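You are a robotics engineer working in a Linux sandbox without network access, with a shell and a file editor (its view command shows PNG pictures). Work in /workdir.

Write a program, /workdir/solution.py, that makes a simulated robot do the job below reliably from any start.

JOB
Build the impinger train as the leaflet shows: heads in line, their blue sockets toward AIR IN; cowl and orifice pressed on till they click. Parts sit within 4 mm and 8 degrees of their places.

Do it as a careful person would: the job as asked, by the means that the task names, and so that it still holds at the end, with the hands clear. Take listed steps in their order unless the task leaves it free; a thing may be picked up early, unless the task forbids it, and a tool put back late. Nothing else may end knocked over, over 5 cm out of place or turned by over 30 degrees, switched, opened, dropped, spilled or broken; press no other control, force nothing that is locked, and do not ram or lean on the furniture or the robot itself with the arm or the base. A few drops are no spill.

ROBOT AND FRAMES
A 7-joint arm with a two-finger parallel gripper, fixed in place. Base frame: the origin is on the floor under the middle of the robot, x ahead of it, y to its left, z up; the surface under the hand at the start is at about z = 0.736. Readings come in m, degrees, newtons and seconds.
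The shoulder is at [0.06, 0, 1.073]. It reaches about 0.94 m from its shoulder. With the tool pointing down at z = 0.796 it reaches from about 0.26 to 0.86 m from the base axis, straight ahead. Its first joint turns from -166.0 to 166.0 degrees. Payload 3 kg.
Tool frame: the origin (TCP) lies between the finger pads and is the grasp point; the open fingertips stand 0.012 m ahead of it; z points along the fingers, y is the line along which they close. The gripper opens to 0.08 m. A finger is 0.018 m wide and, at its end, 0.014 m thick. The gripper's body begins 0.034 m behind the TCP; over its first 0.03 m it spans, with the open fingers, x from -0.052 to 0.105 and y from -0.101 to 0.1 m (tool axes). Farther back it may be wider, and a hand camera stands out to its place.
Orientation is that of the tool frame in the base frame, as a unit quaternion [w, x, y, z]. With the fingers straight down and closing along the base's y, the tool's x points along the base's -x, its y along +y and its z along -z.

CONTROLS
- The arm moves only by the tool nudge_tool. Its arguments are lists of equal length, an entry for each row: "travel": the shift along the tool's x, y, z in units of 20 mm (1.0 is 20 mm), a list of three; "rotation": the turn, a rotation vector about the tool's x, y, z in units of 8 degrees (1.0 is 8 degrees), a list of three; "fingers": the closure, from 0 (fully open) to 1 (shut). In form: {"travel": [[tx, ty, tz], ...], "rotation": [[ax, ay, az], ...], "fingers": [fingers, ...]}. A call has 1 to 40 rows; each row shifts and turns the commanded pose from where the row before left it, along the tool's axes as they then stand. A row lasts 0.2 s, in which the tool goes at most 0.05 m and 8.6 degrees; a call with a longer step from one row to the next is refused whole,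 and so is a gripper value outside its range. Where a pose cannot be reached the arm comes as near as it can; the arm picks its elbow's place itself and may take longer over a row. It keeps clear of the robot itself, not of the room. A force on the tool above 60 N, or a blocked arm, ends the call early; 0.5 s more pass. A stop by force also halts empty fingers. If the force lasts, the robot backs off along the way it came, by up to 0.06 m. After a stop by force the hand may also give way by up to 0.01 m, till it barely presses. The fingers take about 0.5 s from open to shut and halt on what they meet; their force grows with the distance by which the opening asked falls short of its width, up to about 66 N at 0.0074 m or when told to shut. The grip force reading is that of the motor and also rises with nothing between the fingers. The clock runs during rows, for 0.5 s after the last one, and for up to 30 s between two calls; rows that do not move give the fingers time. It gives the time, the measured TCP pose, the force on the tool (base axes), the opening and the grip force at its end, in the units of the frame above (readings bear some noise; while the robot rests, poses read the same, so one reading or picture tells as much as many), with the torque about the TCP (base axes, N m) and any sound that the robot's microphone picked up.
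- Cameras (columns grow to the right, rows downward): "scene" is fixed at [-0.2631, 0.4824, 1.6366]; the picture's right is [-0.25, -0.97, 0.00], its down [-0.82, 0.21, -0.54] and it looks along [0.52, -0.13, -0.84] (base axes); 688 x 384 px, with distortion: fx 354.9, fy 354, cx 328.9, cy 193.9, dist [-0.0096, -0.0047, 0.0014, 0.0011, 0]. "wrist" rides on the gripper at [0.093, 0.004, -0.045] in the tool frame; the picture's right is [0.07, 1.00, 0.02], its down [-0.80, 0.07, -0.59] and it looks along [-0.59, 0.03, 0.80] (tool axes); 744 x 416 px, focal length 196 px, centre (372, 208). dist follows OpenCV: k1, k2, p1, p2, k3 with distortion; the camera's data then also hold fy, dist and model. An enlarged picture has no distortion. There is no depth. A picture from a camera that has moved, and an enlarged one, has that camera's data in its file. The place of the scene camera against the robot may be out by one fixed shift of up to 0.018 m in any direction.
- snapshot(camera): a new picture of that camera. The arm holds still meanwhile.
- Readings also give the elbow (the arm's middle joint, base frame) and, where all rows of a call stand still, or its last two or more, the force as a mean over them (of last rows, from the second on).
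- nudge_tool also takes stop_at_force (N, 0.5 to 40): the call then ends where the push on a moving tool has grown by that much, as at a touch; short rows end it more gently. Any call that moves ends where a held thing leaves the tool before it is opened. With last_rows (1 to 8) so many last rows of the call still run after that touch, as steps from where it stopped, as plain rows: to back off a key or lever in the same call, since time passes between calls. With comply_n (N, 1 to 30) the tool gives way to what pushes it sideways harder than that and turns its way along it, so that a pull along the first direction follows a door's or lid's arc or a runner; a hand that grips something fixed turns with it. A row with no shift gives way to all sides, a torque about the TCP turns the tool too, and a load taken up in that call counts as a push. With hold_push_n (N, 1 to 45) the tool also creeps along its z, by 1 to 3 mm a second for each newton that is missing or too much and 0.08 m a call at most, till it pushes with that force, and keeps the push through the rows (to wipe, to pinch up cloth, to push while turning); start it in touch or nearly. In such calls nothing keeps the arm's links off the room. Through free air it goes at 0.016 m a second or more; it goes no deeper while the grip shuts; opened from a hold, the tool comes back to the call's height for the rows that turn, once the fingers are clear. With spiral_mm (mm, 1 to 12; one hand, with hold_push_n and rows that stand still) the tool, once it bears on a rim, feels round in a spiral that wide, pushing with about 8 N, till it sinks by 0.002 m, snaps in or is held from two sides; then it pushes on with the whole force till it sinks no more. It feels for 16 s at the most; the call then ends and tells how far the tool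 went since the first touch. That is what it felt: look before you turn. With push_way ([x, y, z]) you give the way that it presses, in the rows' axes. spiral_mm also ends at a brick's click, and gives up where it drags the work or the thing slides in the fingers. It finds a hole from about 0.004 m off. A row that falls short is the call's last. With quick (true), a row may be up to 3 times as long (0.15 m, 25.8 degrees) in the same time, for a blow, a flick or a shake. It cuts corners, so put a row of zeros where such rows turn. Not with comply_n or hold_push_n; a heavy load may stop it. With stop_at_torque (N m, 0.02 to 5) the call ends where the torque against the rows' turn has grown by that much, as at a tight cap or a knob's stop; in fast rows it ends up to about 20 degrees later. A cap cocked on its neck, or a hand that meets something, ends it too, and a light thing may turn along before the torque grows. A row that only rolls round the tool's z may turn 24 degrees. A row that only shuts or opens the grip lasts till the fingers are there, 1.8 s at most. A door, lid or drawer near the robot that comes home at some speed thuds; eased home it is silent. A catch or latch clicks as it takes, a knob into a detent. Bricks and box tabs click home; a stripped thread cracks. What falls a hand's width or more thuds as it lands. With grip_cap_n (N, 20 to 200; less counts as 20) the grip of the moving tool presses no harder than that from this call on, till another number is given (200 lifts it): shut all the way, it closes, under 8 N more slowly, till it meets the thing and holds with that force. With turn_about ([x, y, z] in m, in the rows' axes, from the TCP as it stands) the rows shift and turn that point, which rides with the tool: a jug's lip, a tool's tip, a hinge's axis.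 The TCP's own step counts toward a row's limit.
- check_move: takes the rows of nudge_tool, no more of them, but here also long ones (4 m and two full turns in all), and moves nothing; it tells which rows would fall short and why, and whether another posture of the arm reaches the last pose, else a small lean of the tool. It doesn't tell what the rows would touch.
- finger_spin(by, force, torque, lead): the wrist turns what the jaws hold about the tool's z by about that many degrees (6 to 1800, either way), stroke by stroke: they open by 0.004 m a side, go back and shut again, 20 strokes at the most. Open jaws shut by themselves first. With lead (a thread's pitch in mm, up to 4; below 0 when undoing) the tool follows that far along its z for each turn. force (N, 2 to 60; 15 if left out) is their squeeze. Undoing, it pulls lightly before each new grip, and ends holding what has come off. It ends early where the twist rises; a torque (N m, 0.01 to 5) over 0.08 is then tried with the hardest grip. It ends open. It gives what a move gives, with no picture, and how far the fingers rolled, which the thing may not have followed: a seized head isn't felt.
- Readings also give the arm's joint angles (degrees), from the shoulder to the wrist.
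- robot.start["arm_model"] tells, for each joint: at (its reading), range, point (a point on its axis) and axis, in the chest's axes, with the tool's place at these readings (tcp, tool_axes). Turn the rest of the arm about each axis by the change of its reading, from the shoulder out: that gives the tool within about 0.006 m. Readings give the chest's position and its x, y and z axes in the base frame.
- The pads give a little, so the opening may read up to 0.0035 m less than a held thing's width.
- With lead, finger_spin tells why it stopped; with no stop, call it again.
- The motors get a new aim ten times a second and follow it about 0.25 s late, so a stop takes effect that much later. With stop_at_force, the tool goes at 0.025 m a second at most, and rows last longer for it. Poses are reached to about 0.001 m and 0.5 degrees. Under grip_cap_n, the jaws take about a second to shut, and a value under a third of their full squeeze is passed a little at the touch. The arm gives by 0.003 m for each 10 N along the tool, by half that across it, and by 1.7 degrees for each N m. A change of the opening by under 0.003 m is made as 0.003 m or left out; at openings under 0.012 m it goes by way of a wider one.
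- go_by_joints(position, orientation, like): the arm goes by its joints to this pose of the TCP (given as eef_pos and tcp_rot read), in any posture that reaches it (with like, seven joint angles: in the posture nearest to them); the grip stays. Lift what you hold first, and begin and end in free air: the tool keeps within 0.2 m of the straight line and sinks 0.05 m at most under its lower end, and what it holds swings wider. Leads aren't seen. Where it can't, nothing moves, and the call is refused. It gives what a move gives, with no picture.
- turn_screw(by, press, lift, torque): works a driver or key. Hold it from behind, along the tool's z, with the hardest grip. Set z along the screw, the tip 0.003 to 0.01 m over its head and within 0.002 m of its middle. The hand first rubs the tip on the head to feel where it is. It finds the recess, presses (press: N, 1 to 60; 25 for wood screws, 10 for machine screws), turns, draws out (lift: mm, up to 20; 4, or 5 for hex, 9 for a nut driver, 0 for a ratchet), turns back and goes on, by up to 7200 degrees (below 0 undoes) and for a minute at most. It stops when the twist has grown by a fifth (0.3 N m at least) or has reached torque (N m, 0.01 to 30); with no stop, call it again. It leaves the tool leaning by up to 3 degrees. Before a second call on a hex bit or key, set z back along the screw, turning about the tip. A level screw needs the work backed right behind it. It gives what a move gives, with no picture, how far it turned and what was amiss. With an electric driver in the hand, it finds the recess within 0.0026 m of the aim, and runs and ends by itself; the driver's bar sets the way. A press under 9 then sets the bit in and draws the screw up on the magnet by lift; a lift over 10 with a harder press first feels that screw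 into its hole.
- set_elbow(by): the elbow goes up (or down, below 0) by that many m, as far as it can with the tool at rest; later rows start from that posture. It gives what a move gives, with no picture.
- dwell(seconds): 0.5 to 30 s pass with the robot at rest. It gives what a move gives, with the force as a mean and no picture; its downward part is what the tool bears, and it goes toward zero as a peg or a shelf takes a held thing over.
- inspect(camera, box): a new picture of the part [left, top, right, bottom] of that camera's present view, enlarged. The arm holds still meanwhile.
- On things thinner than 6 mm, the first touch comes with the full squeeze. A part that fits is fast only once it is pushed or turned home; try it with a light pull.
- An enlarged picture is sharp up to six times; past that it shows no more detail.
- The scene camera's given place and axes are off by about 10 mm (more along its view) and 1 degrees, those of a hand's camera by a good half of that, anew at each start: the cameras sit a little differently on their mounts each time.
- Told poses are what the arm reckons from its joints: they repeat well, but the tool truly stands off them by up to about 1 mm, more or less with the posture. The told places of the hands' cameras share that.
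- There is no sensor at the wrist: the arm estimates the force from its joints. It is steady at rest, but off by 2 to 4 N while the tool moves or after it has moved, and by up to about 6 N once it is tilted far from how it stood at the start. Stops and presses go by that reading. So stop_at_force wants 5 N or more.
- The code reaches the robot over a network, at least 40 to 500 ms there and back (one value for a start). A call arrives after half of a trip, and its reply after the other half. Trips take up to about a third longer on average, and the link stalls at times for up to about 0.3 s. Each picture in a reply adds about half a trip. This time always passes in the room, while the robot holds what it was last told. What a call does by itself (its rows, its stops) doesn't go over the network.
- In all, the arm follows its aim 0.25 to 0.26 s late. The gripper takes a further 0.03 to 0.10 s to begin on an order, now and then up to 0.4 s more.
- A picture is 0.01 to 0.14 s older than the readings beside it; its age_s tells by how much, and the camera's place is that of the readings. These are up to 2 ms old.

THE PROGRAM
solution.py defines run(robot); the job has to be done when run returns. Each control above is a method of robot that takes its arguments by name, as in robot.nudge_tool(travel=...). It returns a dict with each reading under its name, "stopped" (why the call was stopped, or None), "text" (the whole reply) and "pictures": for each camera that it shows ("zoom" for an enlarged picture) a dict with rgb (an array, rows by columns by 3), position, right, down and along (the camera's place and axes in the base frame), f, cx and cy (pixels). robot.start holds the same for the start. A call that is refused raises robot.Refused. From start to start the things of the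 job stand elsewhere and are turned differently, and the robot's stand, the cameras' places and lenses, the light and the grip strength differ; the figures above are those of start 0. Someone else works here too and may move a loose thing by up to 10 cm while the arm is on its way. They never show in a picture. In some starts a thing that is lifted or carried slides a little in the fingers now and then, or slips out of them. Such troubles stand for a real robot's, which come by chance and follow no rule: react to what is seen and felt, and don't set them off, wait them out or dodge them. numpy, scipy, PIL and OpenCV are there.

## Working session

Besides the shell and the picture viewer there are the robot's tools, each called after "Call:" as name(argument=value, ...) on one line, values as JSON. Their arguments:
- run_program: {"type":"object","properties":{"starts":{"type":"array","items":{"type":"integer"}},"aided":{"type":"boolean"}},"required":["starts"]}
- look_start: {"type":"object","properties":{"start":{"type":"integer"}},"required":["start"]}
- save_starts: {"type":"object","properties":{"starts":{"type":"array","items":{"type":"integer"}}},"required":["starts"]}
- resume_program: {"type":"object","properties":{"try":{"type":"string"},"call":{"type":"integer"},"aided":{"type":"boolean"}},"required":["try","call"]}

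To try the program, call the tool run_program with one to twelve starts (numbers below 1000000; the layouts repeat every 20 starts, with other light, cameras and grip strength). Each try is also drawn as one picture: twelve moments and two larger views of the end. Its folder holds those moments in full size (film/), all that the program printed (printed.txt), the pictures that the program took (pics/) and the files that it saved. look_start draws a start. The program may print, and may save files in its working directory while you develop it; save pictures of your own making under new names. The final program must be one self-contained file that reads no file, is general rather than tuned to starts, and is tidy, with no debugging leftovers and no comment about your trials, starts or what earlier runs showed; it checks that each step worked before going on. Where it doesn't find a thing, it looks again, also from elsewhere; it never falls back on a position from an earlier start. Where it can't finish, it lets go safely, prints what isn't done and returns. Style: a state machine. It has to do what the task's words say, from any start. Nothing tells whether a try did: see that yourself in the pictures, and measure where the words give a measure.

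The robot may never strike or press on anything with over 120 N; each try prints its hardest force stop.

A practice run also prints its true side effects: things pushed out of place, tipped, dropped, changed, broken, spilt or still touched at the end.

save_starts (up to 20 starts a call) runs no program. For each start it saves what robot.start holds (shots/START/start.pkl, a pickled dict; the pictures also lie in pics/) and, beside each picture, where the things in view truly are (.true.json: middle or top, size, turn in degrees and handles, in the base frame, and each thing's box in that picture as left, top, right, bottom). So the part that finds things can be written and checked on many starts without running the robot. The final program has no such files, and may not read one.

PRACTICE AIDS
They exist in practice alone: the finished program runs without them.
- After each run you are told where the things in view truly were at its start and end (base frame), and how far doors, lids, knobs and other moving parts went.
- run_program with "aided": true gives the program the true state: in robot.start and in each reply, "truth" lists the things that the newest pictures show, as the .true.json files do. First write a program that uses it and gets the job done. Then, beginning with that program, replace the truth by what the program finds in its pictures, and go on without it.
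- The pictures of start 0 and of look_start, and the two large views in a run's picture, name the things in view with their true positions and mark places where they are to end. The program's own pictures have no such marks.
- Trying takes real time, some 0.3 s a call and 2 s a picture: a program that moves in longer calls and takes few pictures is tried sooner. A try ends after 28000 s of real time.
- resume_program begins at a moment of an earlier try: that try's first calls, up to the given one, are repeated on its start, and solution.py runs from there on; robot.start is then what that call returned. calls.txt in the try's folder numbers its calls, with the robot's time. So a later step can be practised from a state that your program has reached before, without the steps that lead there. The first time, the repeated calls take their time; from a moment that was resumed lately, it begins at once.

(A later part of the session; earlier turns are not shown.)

Call:
run_program(starts=[18,6,7,8,10,11,13,15], aided=true)

```text
start 18: the program ran to its end; ended at 123 s after 85 calls; force stops 0; side effects: none; picture: runs/008_start18/film.png
truly, at the start (base frame, m): impinger bottle middle [0.406, 0.57, 0.791], turned -45.0 degrees; impinger head middle [0.537, 0.493, 0.815], turned -178.0 degrees; impinger bottle middle [0.385, 0.507, 0.791], turned -47.0 degrees; impinger head middle [0.565, 0.441, 0.815], turned -3.0 degrees; impinger bottle middle [0.445, 0.425, 0.791], turned -115.0 degrees; impinger head middle [0.594, 0.388, 0.815], turned 166.0 degrees; impinger bottle middle [0.397, 0.354, 0.791], turned -57.0 degrees; impinger head middle [0.623, 0.335, 0.815], turned -57.0 degrees; amber link tube middle [0.508, -0.065, 0.771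], turned 101.0 degrees; amber link tube middle [0.523, -0.144, 0.771], turned 101.0 degrees; amber link tube middle [0.538, -0.223, 0.771], turned 101.0 degrees; inlet filter cassette middle [0.577, -0.044, 0.772], turned -70.0 degrees; drying tube middle [0.6, -0.16, 0.786], turned -78.0 degrees; inlet cowl middle [0.603, -0.086, 0.776], turned -41.0 degrees; brass orifice middle [0.611, -0.217, 0.77], turned -28.0 degrees; cooling block middle [0.457, 0.146, 0.764], turned -38.0 degrees
truly, at the end (base frame, m): impinger bottle middle [0.406, 0.57, 0.791], turned -45.0 degrees; impinger head middle [0.537, 0.493, 0.815], turned -178.0 degrees; impinger bottle middle [0.385, 0.507, 0.791], turned -47.0 degrees; impinger head middle [0.565, 0.441, 0.815], turned -3.0 degrees; impinger bottle middle [0.445, 0.425, 0.791], turned -115.0 degrees; impinger head middle [0.594, 0.388, 0.815], turned 166.0 degrees; impinger bottle middle [0.397, 0.354, 0.791], turned -57.0 degrees; impinger head middle [0.623, 0.335, 0.815], turned -57.0 degrees; amber link tube middle [0.508, -0.065, 0.771], turned 101.0 degrees; amber link tube middle [0.523, -0.144, 0.771], turned 101.0 degrees; amber link tube middle [0.538, -0.223, 0.771], turned 101.0 degrees; inlet filter cassette middle [0.577, -0.044, 0.772], turned -70.0 degrees; drying tube middle [0.6, -0.16, 0.786], turned -78.0 degrees; inlet cowl middle [0.603, -0.086, 0.776], turned -41.0 degrees; brass orifice middle [0.611, -0.217, 0.77], turned -28.0 degrees; impinger head stand middle [0.58, 0.414, 0.791], turned -61.0 degrees

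start 6: the program ran to its end; ended at 122 s after 85 calls; force stops 0; side effects: none; picture: runs/008_start6/film.png
truly, at the start (base frame, m): impinger bottle middle [0.319, 0.445, 0.791], turned -59.0 degrees; impinger head middle [0.539, 0.49, 0.814], turned -87.0 degrees; impinger bottle middle [0.413, 0.354, 0.791], turned -80.0 degrees; impinger head middle [0.571, 0.44, 0.814], turned 15.0 degrees; impinger bottle middle [0.441, 0.215, 0.791], turned -114.0 degrees; impinger head middle [0.603, 0.391, 0.814], turned -51.0 degrees; impinger bottle middle [0.384, 0.257, 0.791], turned -98.0 degrees; impinger head middle [0.635, 0.341, 0.814], turned 172.0 degrees; amber link tube middle [0.545, -0.101, 0.772], turned 81.0 degrees; amber link tube middle [0.533, -0.179, 0.772], turned 81.0 degrees; amber link tube middle [0.521, -0.256, 0.772], turned 81.0 degrees; inlet filter cassette middle [0.616, -0.104, 0.772], turned -102.0 degrees; drying tube middle [0.598, -0.219, 0.785], turned 22.0 degrees; inlet cowl middle [0.607, -0.172, 0.776], turned 81.0 degrees; brass orifice middle [0.59, -0.275, 0.77], turned -105.0 degrees; cooling block middle [0.52, 0.144, 0.764], turned -96.0 degrees
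truly, at the end (base frame, m): impinger bottle middle [0.319, 0.445, 0.791], turned -59.0 degrees; impinger head middle [0.539, 0.49, 0.814], turned -87.0 degrees; impinger bottle middle [0.413, 0.354, 0.791], turned -80.0 degrees; impinger head middle [0.571, 0.44, 0.814], turned 15.0 degrees; impinger bottle middle [0.441, 0.215, 0.791], turned -114.0 degrees; impinger head middle [0.603, 0.391, 0.814], turned -51.0 degrees; impinger bottle middle [0.384, 0.257, 0.791], turned -98.0 degrees; impinger head middle [0.635, 0.341, 0.814], turned 172.0 degrees; amber link tube middle [0.545, -0.101, 0.772], turned 81.0 degrees; amber link tube middle [0.533, -0.179, 0.772], turned 81.0 degrees; amber link tube middle [0.521, -0.256, 0.772], turned 81.0 degrees; inlet filter cassette middle [0.616, -0.104, 0.772], turned -102.0 degrees; drying tube middle [0.598, -0.219, 0.785], turned 22.0 degrees; inlet cowl middle [0.607, -0.172, 0.776], turned 81.0 degrees; brass orifice middle [0.59, -0.275, 0.77], turned -105.0 degrees; impinger head stand middle [0.587, 0.415, 0.791], turned -57.0 degrees

start 7: the program ran to its end; ended at 125 s after 85 calls; force stops 0; side effects: none; picture: runs/008_start7/film.png
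truly, at the start (base frame, m): impinger bottle middle [0.167, 0.556, 0.787], turned -73.0 degrees; impinger head middle [0.286, 0.694, 0.813], turned -171.0 degrees; impinger bottle middle [0.213, 0.614, 0.787], turned -74.0 degrees; impinger head middle [0.336, 0.654, 0.813], turned -42.0 degrees; impinger bottle middle [0.215, 0.394, 0.787], turned -47.0 degrees; impinger head middle [0.385, 0.615, 0.813], turned 141.0 degrees; impinger bottle middle [0.286, 0.495, 0.787], turned -54.0 degrees; impinger head middle [0.435, 0.575, 0.813], turned 10.0 degrees; amber link tube middle [0.566, 0.067, 0.766], turned 146.0 degrees; amber link tube middle [0.636, 0.02, 0.766], turned 146.0 degrees; amber link tube middle [0.707, -0.027, 0.766], turned 146.0 degrees; inlet filter cassette middle [0.601, 0.135, 0.767], turned -133.0 degrees; drying tube middle [0.705, 0.066, 0.781], turned 30.0 degrees; inlet cowl middle [0.655, 0.092, 0.771], turned 159.0 degrees; cooling block middle [0.407, 0.313, 0.759], turned -19.0 degrees; leaflet middle [0.71, 0.493, 0.862], turned -61.0 degrees
truly, at the end (base frame, m): impinger bottle middle [0.167, 0.556, 0.787], turned -73.0 degrees; impinger head middle [0.286, 0.694, 0.813], turned -171.0 degrees; impinger bottle middle [0.213, 0.614, 0.787], turned -74.0 degrees; impinger head middle [0.336, 0.654, 0.813], turned -42.0 degrees; impinger bottle middle [0.215, 0.394, 0.787], turned -47.0 degrees; impinger head middle [0.385, 0.615, 0.813], turned 141.0 degrees; impinger bottle middle [0.286, 0.495, 0.787], turned -54.0 degrees; impinger head middle [0.435, 0.575, 0.813], turned 10.0 degrees; amber link tube middle [0.566, 0.067, 0.766], turned 146.0 degrees; amber link tube middle [0.636, 0.02, 0.766], turned 146.0 degrees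; amber link tube middle [0.707, -0.027, 0.766], turned 146.0 degrees; inlet filter cassette middle [0.601, 0.135, 0.767], turned -133.0 degrees; drying tube middle [0.705, 0.066, 0.781], turned 30.0 degrees; inlet cowl middle [0.655, 0.092, 0.771], turned 159.0 degrees; impinger head stand middle [0.36, 0.634, 0.787], turned -39.0 degrees; leaflet middle [0.71, 0.493, 0.862], turned -61.0 degrees

start 8: the program ran to its end; ended at 161 s after 85 calls; force stops 0; side effects: none; picture: runs/008_start8/film.png
truly, at the start (base frame, m): impinger bottle middle [0.336, 0.569, 0.796], turned -115.0 degrees; impinger head middle [0.465, 0.573, 0.819], turned 104.0 degrees; impinger bottle middle [0.328, 0.444, 0.796], turned -90.0 degrees; impinger head middle [0.501, 0.526, 0.819], turned -14.0 degrees; impinger bottle middle [0.338, 0.361, 0.796], turned -114.0 degrees; impinger head middle [0.537, 0.48, 0.819], turned -98.0 degrees; impinger bottle middle [0.37, 0.255, 0.796], turned -58.0 degrees; impinger head middle [0.573, 0.434, 0.819], turned -151.0 degrees; amber link tube middle [0.469, -0.053, 0.776], turned 88.0 degrees; amber link tube middle [0.466, -0.131, 0.776], turned 88.0 degrees; amber link tube middle [0.463, -0.209, 0.776], turned 88.0 degrees; inlet filter cassette middle [0.54, -0.048, 0.777], turned -4.0 degrees; drying tube middle [0.535, -0.164, 0.79], turned -89.0 degrees; inlet cowl middle [0.524, -0.128, 0.781], turned 55.0 degrees; brass orifice middle [0.533, -0.22, 0.775], turned -28.0 degrees; impinger head stand middle [0.519, 0.503, 0.796], turned -52.0 degrees
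truly, at the end (base frame, m): impinger bottle middle [0.336, 0.569, 0.796], turned -115.0 degrees; impinger head middle [0.465, 0.573, 0.819], turned 104.0 degrees; impinger bottle middle [0.328, 0.444, 0.796], turned -90.0 degrees; impinger head middle [0.501, 0.526, 0.819], turned -14.0 degrees; impinger bottle middle [0.338, 0.361, 0.796], turned -114.0 degrees; impinger head middle [0.537, 0.48, 0.819], turned -98.0 degrees; impinger bottle middle [0.37, 0.255, 0.796], turned -58.0 degrees; impinger head middle [0.573, 0.434, 0.819], turned -151.0 degrees; amber link tube middle [0.469, -0.053, 0.776], turned 88.0 degrees; amber link tube middle [0.466, -0.131, 0.776], turned 88.0 degrees; amber link tube middle [0.463, -0.209, 0.776], turned 88.0 degrees; inlet filter cassette middle [0.54, -0.048, 0.777], turned -4.0 degrees; drying tube middle [0.535, -0.164, 0.79], turned -89.0 degrees; inlet cowl middle [0.524, -0.128, 0.781], turned 55.0 degrees; brass orifice middle [0.533, -0.22, 0.775], turned -28.0 degrees; impinger head stand middle [0.519, 0.503, 0.796], turned -52.0 degrees

start 10: the program ran to its end; ended at 128 s after 85 calls; force stops 0; side effects: none; picture: runs/008_start10/film.png
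truly, at the start (base frame, m): impinger bottle middle [0.152, 0.654, 0.792], turned -28.0 degrees; impinger head middle [0.169, 0.805, 0.817], turned -56.0 degrees; impinger bottle middle [0.04, 0.647, 0.792], turned -38.0 degrees; impinger head middle [0.21, 0.757, 0.817], turned -135.0 degrees; impinger bottle middle [0.09, 0.575, 0.792], turned -2.0 degrees; impinger head middle [0.251, 0.709, 0.817], turned -130.0 degrees; impinger bottle middle [0.209, 0.528, 0.792], turned -43.0 degrees; impinger head middle [0.291, 0.661, 0.817], turned -108.0 degrees; amber link tube middle [0.557, 0.256, 0.771], turned 94.0 degrees; amber link tube middle [0.563, 0.173, 0.771], turned 94.0 degrees; amber link tube middle [0.569, 0.089, 0.771], turned -85.0 degrees; inlet filter cassette middle [0.631, 0.27, 0.771], turned -52.0 degrees; drying tube middle [0.64, 0.147, 0.786], turned 146.0 degrees; inlet cowl middle [0.642, 0.201, 0.776], turned 130.0 degrees; brass orifice middle [0.645, 0.086, 0.769], turned -159.0 degrees; impinger head stand middle [0.23, 0.733, 0.792], turned -50.0 degrees
truly, at the end (base frame, m): impinger bottle middle [0.152, 0.654, 0.792], turned -28.0 degrees; impinger head middle [0.169, 0.805, 0.817], turned -56.0 degrees; impinger bottle middle [0.04, 0.647, 0.792], turned -38.0 degrees; impinger head middle [0.21, 0.757, 0.817], turned -135.0 degrees; impinger bottle middle [0.09, 0.575, 0.792], turned -2.0 degrees; impinger head middle [0.251, 0.709, 0.817], turned -130.0 degrees; impinger bottle middle [0.209, 0.528, 0.792], turned -43.0 degrees; impinger head middle [0.291, 0.661, 0.817], turned -108.0 degrees; amber link tube middle [0.557, 0.256, 0.771], turned 94.0 degrees; amber link tube middle [0.563, 0.173, 0.771], turned 94.0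 degrees; amber link tube middle [0.569, 0.089, 0.771], turned -85.0 degrees; inlet filter cassette middle [0.631, 0.27, 0.771], turned -52.0 degrees; drying tube middle [0.64, 0.147, 0.786], turned 146.0 degrees; inlet cowl middle [0.642, 0.201, 0.776], turned 130.0 degrees; brass orifice middle [0.645, 0.086, 0.769], turned -159.0 degrees; impinger head stand middle [0.23, 0.733, 0.792], turned -50.0 degrees

start 11: the program ran to its end; ended at 144 s after 85 calls; force stops 0; side effects: none; picture: runs/008_start11/film.png
truly, at the start (base frame, m): impinger bottle middle [0.343, 0.455, 0.796], turned -57.0 degrees; impinger head middle [0.555, 0.531, 0.82], turned 162.0 degrees; impinger bottle middle [0.4, 0.362, 0.796], turned -49.0 degrees; impinger head middle [0.55, 0.472, 0.82], turned -62.0 degrees; impinger bottle middle [0.426, 0.427, 0.796], turned -47.0 degrees; impinger head middle [0.546, 0.412, 0.82], turned 179.0 degrees; impinger bottle middle [0.337, 0.2, 0.796], turned -106.0 degrees; impinger head middle [0.541, 0.353, 0.82], turned 80.0 degrees; amber link tube middle [0.555, -0.097, 0.777], turned 120.0 degrees; amber link tube middle [0.595, -0.166, 0.777], turned 120.0 degrees; amber link tube middle [0.635, -0.234, 0.777], turned 120.0 degrees; inlet filter cassette middle [0.613, -0.054, 0.777], turned -179.0 degrees; drying tube middle [0.672, -0.155, 0.791], turned -143.0 degrees; inlet cowl middle [0.632, -0.105, 0.782], turned -95.0 degrees; brass orifice middle [0.701, -0.205, 0.775], turned 140.0 degrees; fittings holder middle [0.626, -0.148, 0.758], turned -60.0 degrees
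truly, at the end (base frame, m): impinger bottle middle [0.343, 0.455, 0.796], turned -57.0 degrees; impinger head middle [0.555, 0.531, 0.82], turned 162.0 degrees; impinger bottle middle [0.4, 0.362, 0.796], turned -49.0 degrees; impinger head middle [0.55, 0.472, 0.82], turned -62.0 degrees; impinger bottle middle [0.426, 0.427, 0.796], turned -47.0 degrees; impinger head middle [0.546, 0.412, 0.82], turned 179.0 degrees; impinger bottle middle [0.337, 0.2, 0.796], turned -106.0 degrees; impinger head middle [0.541, 0.353, 0.82], turned 80.0 degrees; inlet filter cassette middle [0.613, -0.054, 0.777], turned -179.0 degrees; drying tube middle [0.672, -0.155, 0.791], turned -143.0 degrees; inlet cowl middle [0.632, -0.105, 0.782], turned -95.0 degrees; impinger head stand middle [0.548, 0.442, 0.796], turned -94.0 degrees; leaflet middle [0.802, 0.226, 0.872], turned -85.0 degrees; cooling block middle [0.513, 0.101, 0.77], turned -113.0 degrees

start 13: the program ran to its end; ended at 133 s after 85 calls; force stops 0; side effects: none; picture: runs/008_start13/film.png
truly, at the start (base frame, m): impinger bottle middle [0.353, 0.333, 0.782], turned -62.0 degrees; impinger head middle [0.568, 0.499, 0.806], turned 137.0 degrees; impinger bottle middle [0.442, 0.4, 0.782], turned -122.0 degrees; impinger head middle [0.554, 0.44, 0.806], turned -93.0 degrees; impinger bottle middle [0.419, 0.319, 0.782], turned -78.0 degrees; impinger head middle [0.54, 0.381, 0.806], turned -50.0 degrees; impinger bottle middle [0.362, 0.195, 0.782], turned -46.0 degrees; impinger head middle [0.526, 0.322, 0.806], turned 144.0 degrees; amber link tube middle [0.53, -0.231, 0.762], turned 123.0 degrees; amber link tube middle [0.574, -0.299, 0.762], turned 123.0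 degrees; amber link tube middle [0.618, -0.367, 0.762], turned 123.0 degrees; inlet filter cassette middle [0.587, -0.185, 0.763], turned -81.0 degrees; drying tube middle [0.652, -0.285, 0.777], turned -115.0 degrees; inlet cowl middle [0.607, -0.248, 0.767], turned 12.0 degrees; brass orifice middle [0.684, -0.334, 0.761], turned 135.0 degrees; cooling block middle [0.557, 0.048, 0.755], turned -80.0 degrees
truly, at the end (base frame, m): impinger bottle middle [0.353, 0.333, 0.782], turned -62.0 degrees; impinger head middle [0.568, 0.499, 0.806], turned 137.0 degrees; impinger bottle middle [0.442, 0.4, 0.782], turned -122.0 degrees; impinger head middle [0.554, 0.44, 0.806], turned -93.0 degrees; impinger bottle middle [0.419, 0.319, 0.782], turned -78.0 degrees; impinger head middle [0.54, 0.381, 0.806], turned -50.0 degrees; impinger bottle middle [0.362, 0.195, 0.782], turned -46.0 degrees; impinger head middle [0.526, 0.322, 0.806], turned 144.0 degrees; amber link tube middle [0.53, -0.231, 0.762], turned 123.0 degrees; amber link tube middle [0.574, -0.299, 0.762], turned 123.0 degrees; amber link tube middle [0.618, -0.367, 0.762], turned 123.0 degrees; inlet filter cassette middle [0.587, -0.185, 0.763], turned -81.0 degrees; drying tube middle [0.652, -0.285, 0.777], turned -115.0 degrees; inlet cowl middle [0.607, -0.248, 0.767], turned 12.0 degrees; brass orifice middle [0.684, -0.334, 0.761], turned 135.0 degrees; impinger head stand middle [0.547, 0.411, 0.782], turned -103.0 degrees

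start 15: the program ran to its end; ended at 136 s after 85 calls; force stops 0; side effects: none; picture: runs/008_start15/film.png
truly, at the start (base frame, m): impinger bottle middle [0.091, 0.678, 0.777], turned -81.0 degrees; impinger head middle [0.337, 0.7, 0.8], turned -67.0 degrees; impinger bottle middle [0.279, 0.62, 0.777], turned -60.0 degrees; impinger head middle [0.366, 0.65, 0.8], turned -68.0 degrees; impinger bottle middle [0.302, 0.547, 0.777], turned -64.0 degrees; impinger head middle [0.396, 0.6, 0.8], turned 40.0 degrees; impinger bottle middle [0.182, 0.456, 0.777], turned -47.0 degrees; impinger head middle [0.425, 0.55, 0.8], turned -67.0 degrees; amber link tube middle [0.475, 0.09, 0.757], turned 147.0 degrees; amber link tube middle [0.541, 0.048, 0.757], turned 147.0 degrees; amber link tube middle [0.606, 0.006, 0.757], turned 147.0 degrees; inlet filter cassette middle [0.507, 0.153, 0.758], turned -152.0 degrees; drying tube middle [0.603, 0.091, 0.771], turned 93.0 degrees; inlet cowl middle [0.534, 0.103, 0.762], turned 111.0 degrees; brass orifice middle [0.65, 0.061, 0.756], turned -143.0 degrees; cooling block middle [0.354, 0.374, 0.75], turned -49.0 degrees
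truly, at the end (base frame, m): impinger bottle middle [0.091, 0.678, 0.777], turned -81.0 degrees; impinger head middle [0.337, 0.7, 0.8], turned -67.0 degrees; impinger bottle middle [0.279, 0.62, 0.777], turned -60.0 degrees; impinger head middle [0.366, 0.65, 0.8], turned -68.0 degrees; impinger bottle middle [0.302, 0.547, 0.777], turned -64.0 degrees; impinger head middle [0.396, 0.6, 0.8], turned 40.0 degrees; impinger bottle middle [0.182, 0.456, 0.777], turned -47.0 degrees; impinger head middle [0.425, 0.55, 0.8], turned -67.0 degrees; amber link tube middle [0.475, 0.09, 0.757], turned 147.0 degrees; amber link tube middle [0.541, 0.048, 0.757], turned 147.0 degrees; amber link tube middle [0.606, 0.006, 0.757], turned 147.0 degrees; inlet filter cassette middle [0.507, 0.153, 0.758], turned -152.0 degrees; drying tube middle [0.603, 0.091, 0.771], turned 93.0 degrees; inlet cowl middle [0.534, 0.103, 0.762], turned 111.0 degrees; brass orifice middle [0.65, 0.061, 0.756], turned -143.0 degrees; impinger head stand middle [0.381, 0.625, 0.777], turned -59.0 degrees
```

```bash
cd /workdir && ls -la . dev runs && cat dev/p1_geom.py dev/p2_view.py
```

```text
.:
total 76
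drwxr-xr-x  8 agent agent  4096 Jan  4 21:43 .
drwxr-xr-x 22 root  root   4096 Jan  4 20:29 ..
-rw-r--r--  1 agent agent    45 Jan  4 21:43 build.sh
drwxr-xr-x  2 agent agent  4096 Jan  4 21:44 dev
-rw-r--r--  1 agent agent   513 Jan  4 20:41 mont.py
drwxr-xr-x  2 agent agent  4096 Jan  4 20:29 pics
drwxr-xr-x 25 agent agent  4096 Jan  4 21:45 runs
drwxr-xr-x 22 agent agent  4096 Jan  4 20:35 shots
-rw-r--r--  1 agent agent   196 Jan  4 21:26 show.sh
-rw-r--r--  1 agent agent 23182 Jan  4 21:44 solution.py
drwxr-xr-x  3 agent agent  4096 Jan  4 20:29 start0
drwxr-xr-x  2 agent agent  4096 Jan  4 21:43 tmp
-rw-r--r--  1 agent agent   286 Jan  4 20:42 tr.py

dev:
total 84
drwxr-xr-x 2 agent agent  4096 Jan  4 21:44 .
drwxr-xr-x 8 agent agent  4096 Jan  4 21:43 ..
-rw-r--r-- 1 agent agent  3130 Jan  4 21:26 base0.py
-rw-r--r-- 1 agent agent  1751 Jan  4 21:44 collect2.py
-rw-r--r-- 1 agent agent   617 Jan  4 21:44 logwrap.py
-rw-r--r-- 1 agent agent  2107 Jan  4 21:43 p1_geom.py
-rw-r--r-- 1 agent agent  5329 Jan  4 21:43 p2_view.py
-rw-r--r-- 1 agent agent  1554 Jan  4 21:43 p3_shapes.py
-rw-r--r-- 1 agent agent  7420 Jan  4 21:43 p4_fit.py
-rw-r--r-- 1 agent agent  4404 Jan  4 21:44 p5_arm.py
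-rw-r--r-- 1 agent agent 20814 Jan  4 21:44 sol.py
-rw-r--r-- 1 agent agent  1462 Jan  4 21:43 t_cal.py
-rw-r--r-- 1 agent agent   553 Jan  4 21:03 u.py

runs:
total 100
drwxr-xr-x 25 agent agent 4096 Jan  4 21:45 .
drwxr-xr-x  8 agent agent 4096 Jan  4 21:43 ..
drwxr-xr-x  4 agent agent 4096 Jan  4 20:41 002_start18
drwxr-xr-x  4 agent agent 4096 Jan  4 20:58 003_start18
drwxr-xr-x  4 agent agent 4096 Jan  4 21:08 004_start18
drwxr-xr-x  4 agent agent 4096 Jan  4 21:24 005_start18
drwxr-xr-x  4 agent agent 4096 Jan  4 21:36 006_start18
drwxr-xr-x  4 agent agent 4096 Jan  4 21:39 007_start0
drwxr-xr-x  4 agent agent 4096 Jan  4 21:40 007_start1
drwxr-xr-x  4 agent agent 4096 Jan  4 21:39 007_start12
drwxr-xr-x  4 agent agent 4096 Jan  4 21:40 007_start14
drwxr-xr-x  4 agent agent 4096 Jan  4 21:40 007_start17
drwxr-xr-x  4 agent agent 4096 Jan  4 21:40 007_start2
drwxr-xr-x  4 agent agent 4096 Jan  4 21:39 007_start3
drwxr-xr-x  4 agent agent 4096 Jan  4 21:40 007_start4
drwxr-xr-x  4 agent agent 4096 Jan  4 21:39 007_start5
drwxr-xr-x  4 agent agent 4096 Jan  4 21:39 007_start9
drwxr-xr-x  4 agent agent 4096 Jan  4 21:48 008_start10
drwxr-xr-x  4 agent agent 4096 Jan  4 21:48 008_start11
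drwxr-xr-x  4 agent agent 4096 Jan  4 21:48 008_start13
drwxr-xr-x  4 agent agent 4096 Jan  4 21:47 008_start15
drwxr-xr-x  4 agent agent 4096 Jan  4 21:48 008_start18
drwxr-xr-x  4 agent agent 4096 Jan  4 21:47 008_start6
drwxr-xr-x  4 agent agent 4096 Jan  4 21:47 008_start7
drwxr-xr-x  4 agent agent 4096 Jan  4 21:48 008_start8
"""Builds the impinger train: bottles, heads, links, cassette and drying tube, cowl and orifice."""
import cv2
import numpy as np
from scipy.spatial.transform import Rotation

MM = 1e-3
UP = np.array([0.0, 0.0, 1.0])
TOOL_DOWN = np.diag([-1.0, 1.0, -1.0])
SHOULDER = np.array([0.06, 0.0])


# ---------------------------------------------------------------- geometry

def turn(vector):
    """Rotation matrix of a rotation vector in degrees."""
    return Rotation.from_rotvec(vector, degrees=True).as_matrix()


def heading(yaw):
    return turn([0, 0, yaw])[:, 0]


def bearing(vector):
    return float(np.degrees(np.arctan2(vector[1], vector[0])))


def azimuth(point):
    return bearing(point[:2] - SHOULDER)


def wrap(angle, period=360.0):
    return (angle + period / 2) % period - period / 2


def unit(v):
    return v / np.maximum(np.linalg.norm(v, axis=-1, keepdims=True), 1e-12)


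def apart(a, b):
    """Level distance."""
    return np.linalg.norm((np.asarray(a) - b)[..., :2], axis=-1)


def at_height(point, z):
    return np.array([point[0], point[1], z])


def tool_axes(yaw, pitch=0.0):
    """Fingers down, turned by yaw; pitch swings them toward the camera's side."""
    return turn([0, 0, yaw]) @ TOOL_DOWN @ turn([0, pitch, 0])


class Pose:
    """A rigid placement: origin p and axes R."""

    def __init__(self, p, R=None):
        self.p = np.array(p, float)
        self.R = np.eye(3) if R is None else R

    @classmethod
    def upright(cls, p, yaw=0.0):
        return cls(p, turn([0, 0, yaw]))

    def __matmul__(self, other):
        return Pose(self.out(other.p), self.R @ other.R)

    def inverse(self):
        return Pose(-self.p @ self.R, self.R.T)

    def out(self, points):
        return np.asarray(points) @ self.R.T + self.p

    def into(self, points):
        return (np.asarray(points) - self.p) @ self.R

    def shifted(self, by):
        return Pose(self.p + by, self.R)

    @property
    def yaw(self):
        return bearing(self.R[:, 0])

    @property
    def tilt(self):
        return float(np.degrees(np.arccos(np.clip(self.R[2, 2], -1, 1))))


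# ---------------------------------------------------------------- pictures

ANY = np.zeros(3)
BRIGHT = unit(np.array([1.0, 1.0, 1.0]))
RED = unit(np.array([1.0, -0.5, -0.5]))
BLUE = unit(np.array([-0.6, -0.4, 1.0]))
AMBER = unit(np.array([1.0, 0.0, -1.0]))


def sample(image, uv):
    """Bilinear values of an image at pixel coordinates of any shape."""
    flat = np.nan_to_num(uv.reshape(-1, 2)).clip(-1e4, 1e4).astype(np.float32)
    count = len(flat)
    flat = np.vstack([flat, np.zeros((1024 - count % 1024, 2), np.float32)]).reshape(-1, 1024, 2)
    values = cv2.remap(image, flat, None, cv2.INTER_LINEAR, borderMode=cv2.BORDER_REPLICATE)
    return values.reshape((-1,) + image.shape[2:])[:count].reshape(uv.shape[:-1] + image.shape[2:])


class Lens:
    """A pinhole camera at a pose."""

    def __init__(self, picture):
        axes = np.column_stack([picture["right"], picture["down"], picture["along"]])
        self.told = self.pose = Pose(picture["position"], Rotation.from_matrix(axes).as_matrix())
        self.f = np.array([picture["f"], picture.get("fy", picture["f"])])
        self.centre = np.array([picture["cx"], picture["cy"]]) - 0.5
        self.size = np.array(picture["rgb"].shape[1::-1])

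    def project(self, points, pose=None):
        q = (pose or self.pose).into(points)
        return q[..., :2] / np.maximum(q[..., 2:], MM) * self.f + self.centre

    def ray(self, uv):
        xy = (np.asarray(uv, float) - self.centre) / self.f
        return np.concatenate([xy, np.ones_like(xy[..., :1])], -1) @ self.pose.R.T

    def on_level(self, uv, z):
        ray = self.ray(uv)
        return self.pose.p + ray * (z - self.pose.p[2]) / np.minimum(ray[..., 2:], -1e-3)

    def pixel_size(self, point):
        return max(self.pose.into(point)[2], 0.01) / self.f[0]

    def frames(self, uv, margin=3):
        return np.all((uv >= margin) & (uv <= self.size - 1 - margin), axis=-1)


class View(Lens):
    """A picture with its camera, and with the hand masked out."""

    def __init__(self, picture, correction, tool, width):
        super().__init__(picture)
        self.rgb = np.asarray(picture["rgb"], np.float32)
        self.tool, self.width = tool, width
        self.slope_maps = {}
        self.correct(correction)

    def correct(self, correction):
        self.pose = self.told @ correction
        self.hand = np.zeros(self.rgb.shape[:2], np.uint8)
        half = self.width / 2 / MM
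        pad = [(x, half + y, z) for x in (-10, 10) for y in (-0.5, 15) for z in (13, -9)]
        shank = [(x, half + y, z) for x in (-12, 12) for y, z in ((6, -6), (17, -6), (14, -30), (36, -30))]
        for corners in (pad, shank):
            for side in (1, -1):
                uv = self.project(self.tool.out(np.array(corners) * [1, side, 1] * MM))
                cv2.fillConvexPoly(self.hand, cv2.convexHull(uv.clip(-1e4, 1e4).astype(np.int32)), 1)

    def shows(self, uv, margin=3):
        return self.frames(uv, margin) & (sample(self.hand, uv) == 0)

    def slopes(self, blur):
        """Colour gradients at a blur, scaled so that a step gives about its height."""
        blur = round(2 ** (round(2 * np.log2(max(blur, 1.0))) / 2), 2)
        if blur not in self.slope_maps:
            soft = cv2.GaussianBlur(self.rgb, (0, 0), blur)
            gain = 2.5 * np.hypot(blur, 1.2) / 8
            self.slope_maps[blur] = [cv2.Sobel(soft, cv2.CV_32F, *order) * gain for order in ((1, 0), (0, 1))]
        return self.slope_maps[blur]

    def steps(self, uv, normal, colour, blur):
        """Height of the expected colour step across and along edges, at uv (edge, offset, 2)."""
        gx, gy = (sample(g, uv) for g in self.slopes(blur))
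        nx, ny = normal[:, 0, None, None], normal[:, 1, None, None]
        known = colour.any(1)[:, None]
        return [np.where(known, -(g * colour[:, None]).sum(-1), np.linalg.norm(g, axis=-1))
                for g in (gx * nx + gy * ny, gy * nx - gx * ny)]

    def tint(self, name):
        """Mask of the clearly red, blue or amber pixels."""
        soft = cv2.GaussianBlur(self.rgb, (0, 0), 1.0) + 8
        light = soft.reshape(-1, 3)[::7]
        light = light[light.min(1) >= np.percentile(light.min(1), 70)]
        r, g, b = np.moveaxis(soft / np.median(light / light.mean(1, keepdims=True), axis=0), -1, 0)
        if name == "red":
            mask = (r > 1.45 * g) & (r - g > 25) & (g - b < 0.25 * (r - b))
        elif name == "blue":
            mask = (b > 1.6 * r) & (b > 1.35 * g) & (b - r > 30)
        else:
            mask = (r > 1.55 * b) & (r - b > 22) & (g - b >= 0.25 * (r - b)) & (r > g)
        return (mask & (self.hand == 0)).astype(np.uint8)

    def patches(self, name, z, least, most):
        """Patches of a tint as points on the level z, if their area in mm2 is within the limits."""
        count, labels, stats, centres = cv2.connectedComponentsWithStats(self.tint(name))
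        found = []
        for i in range(1, count):
            corner = self.on_level(centres[i] + [[0, 0], [1, 0], [0, 1]], z) / MM
            area = stats[i, cv2.CC_STAT_AREA] * abs(np.cross(corner[1] - corner[0], corner[2] - corner[0])[2])
            if least <= area <= most and stats[i, cv2.CC_STAT_AREA] >= 8:
                found.append(self.on_level(np.argwhere(labels == i)[:, ::-1], z))
        return found
```

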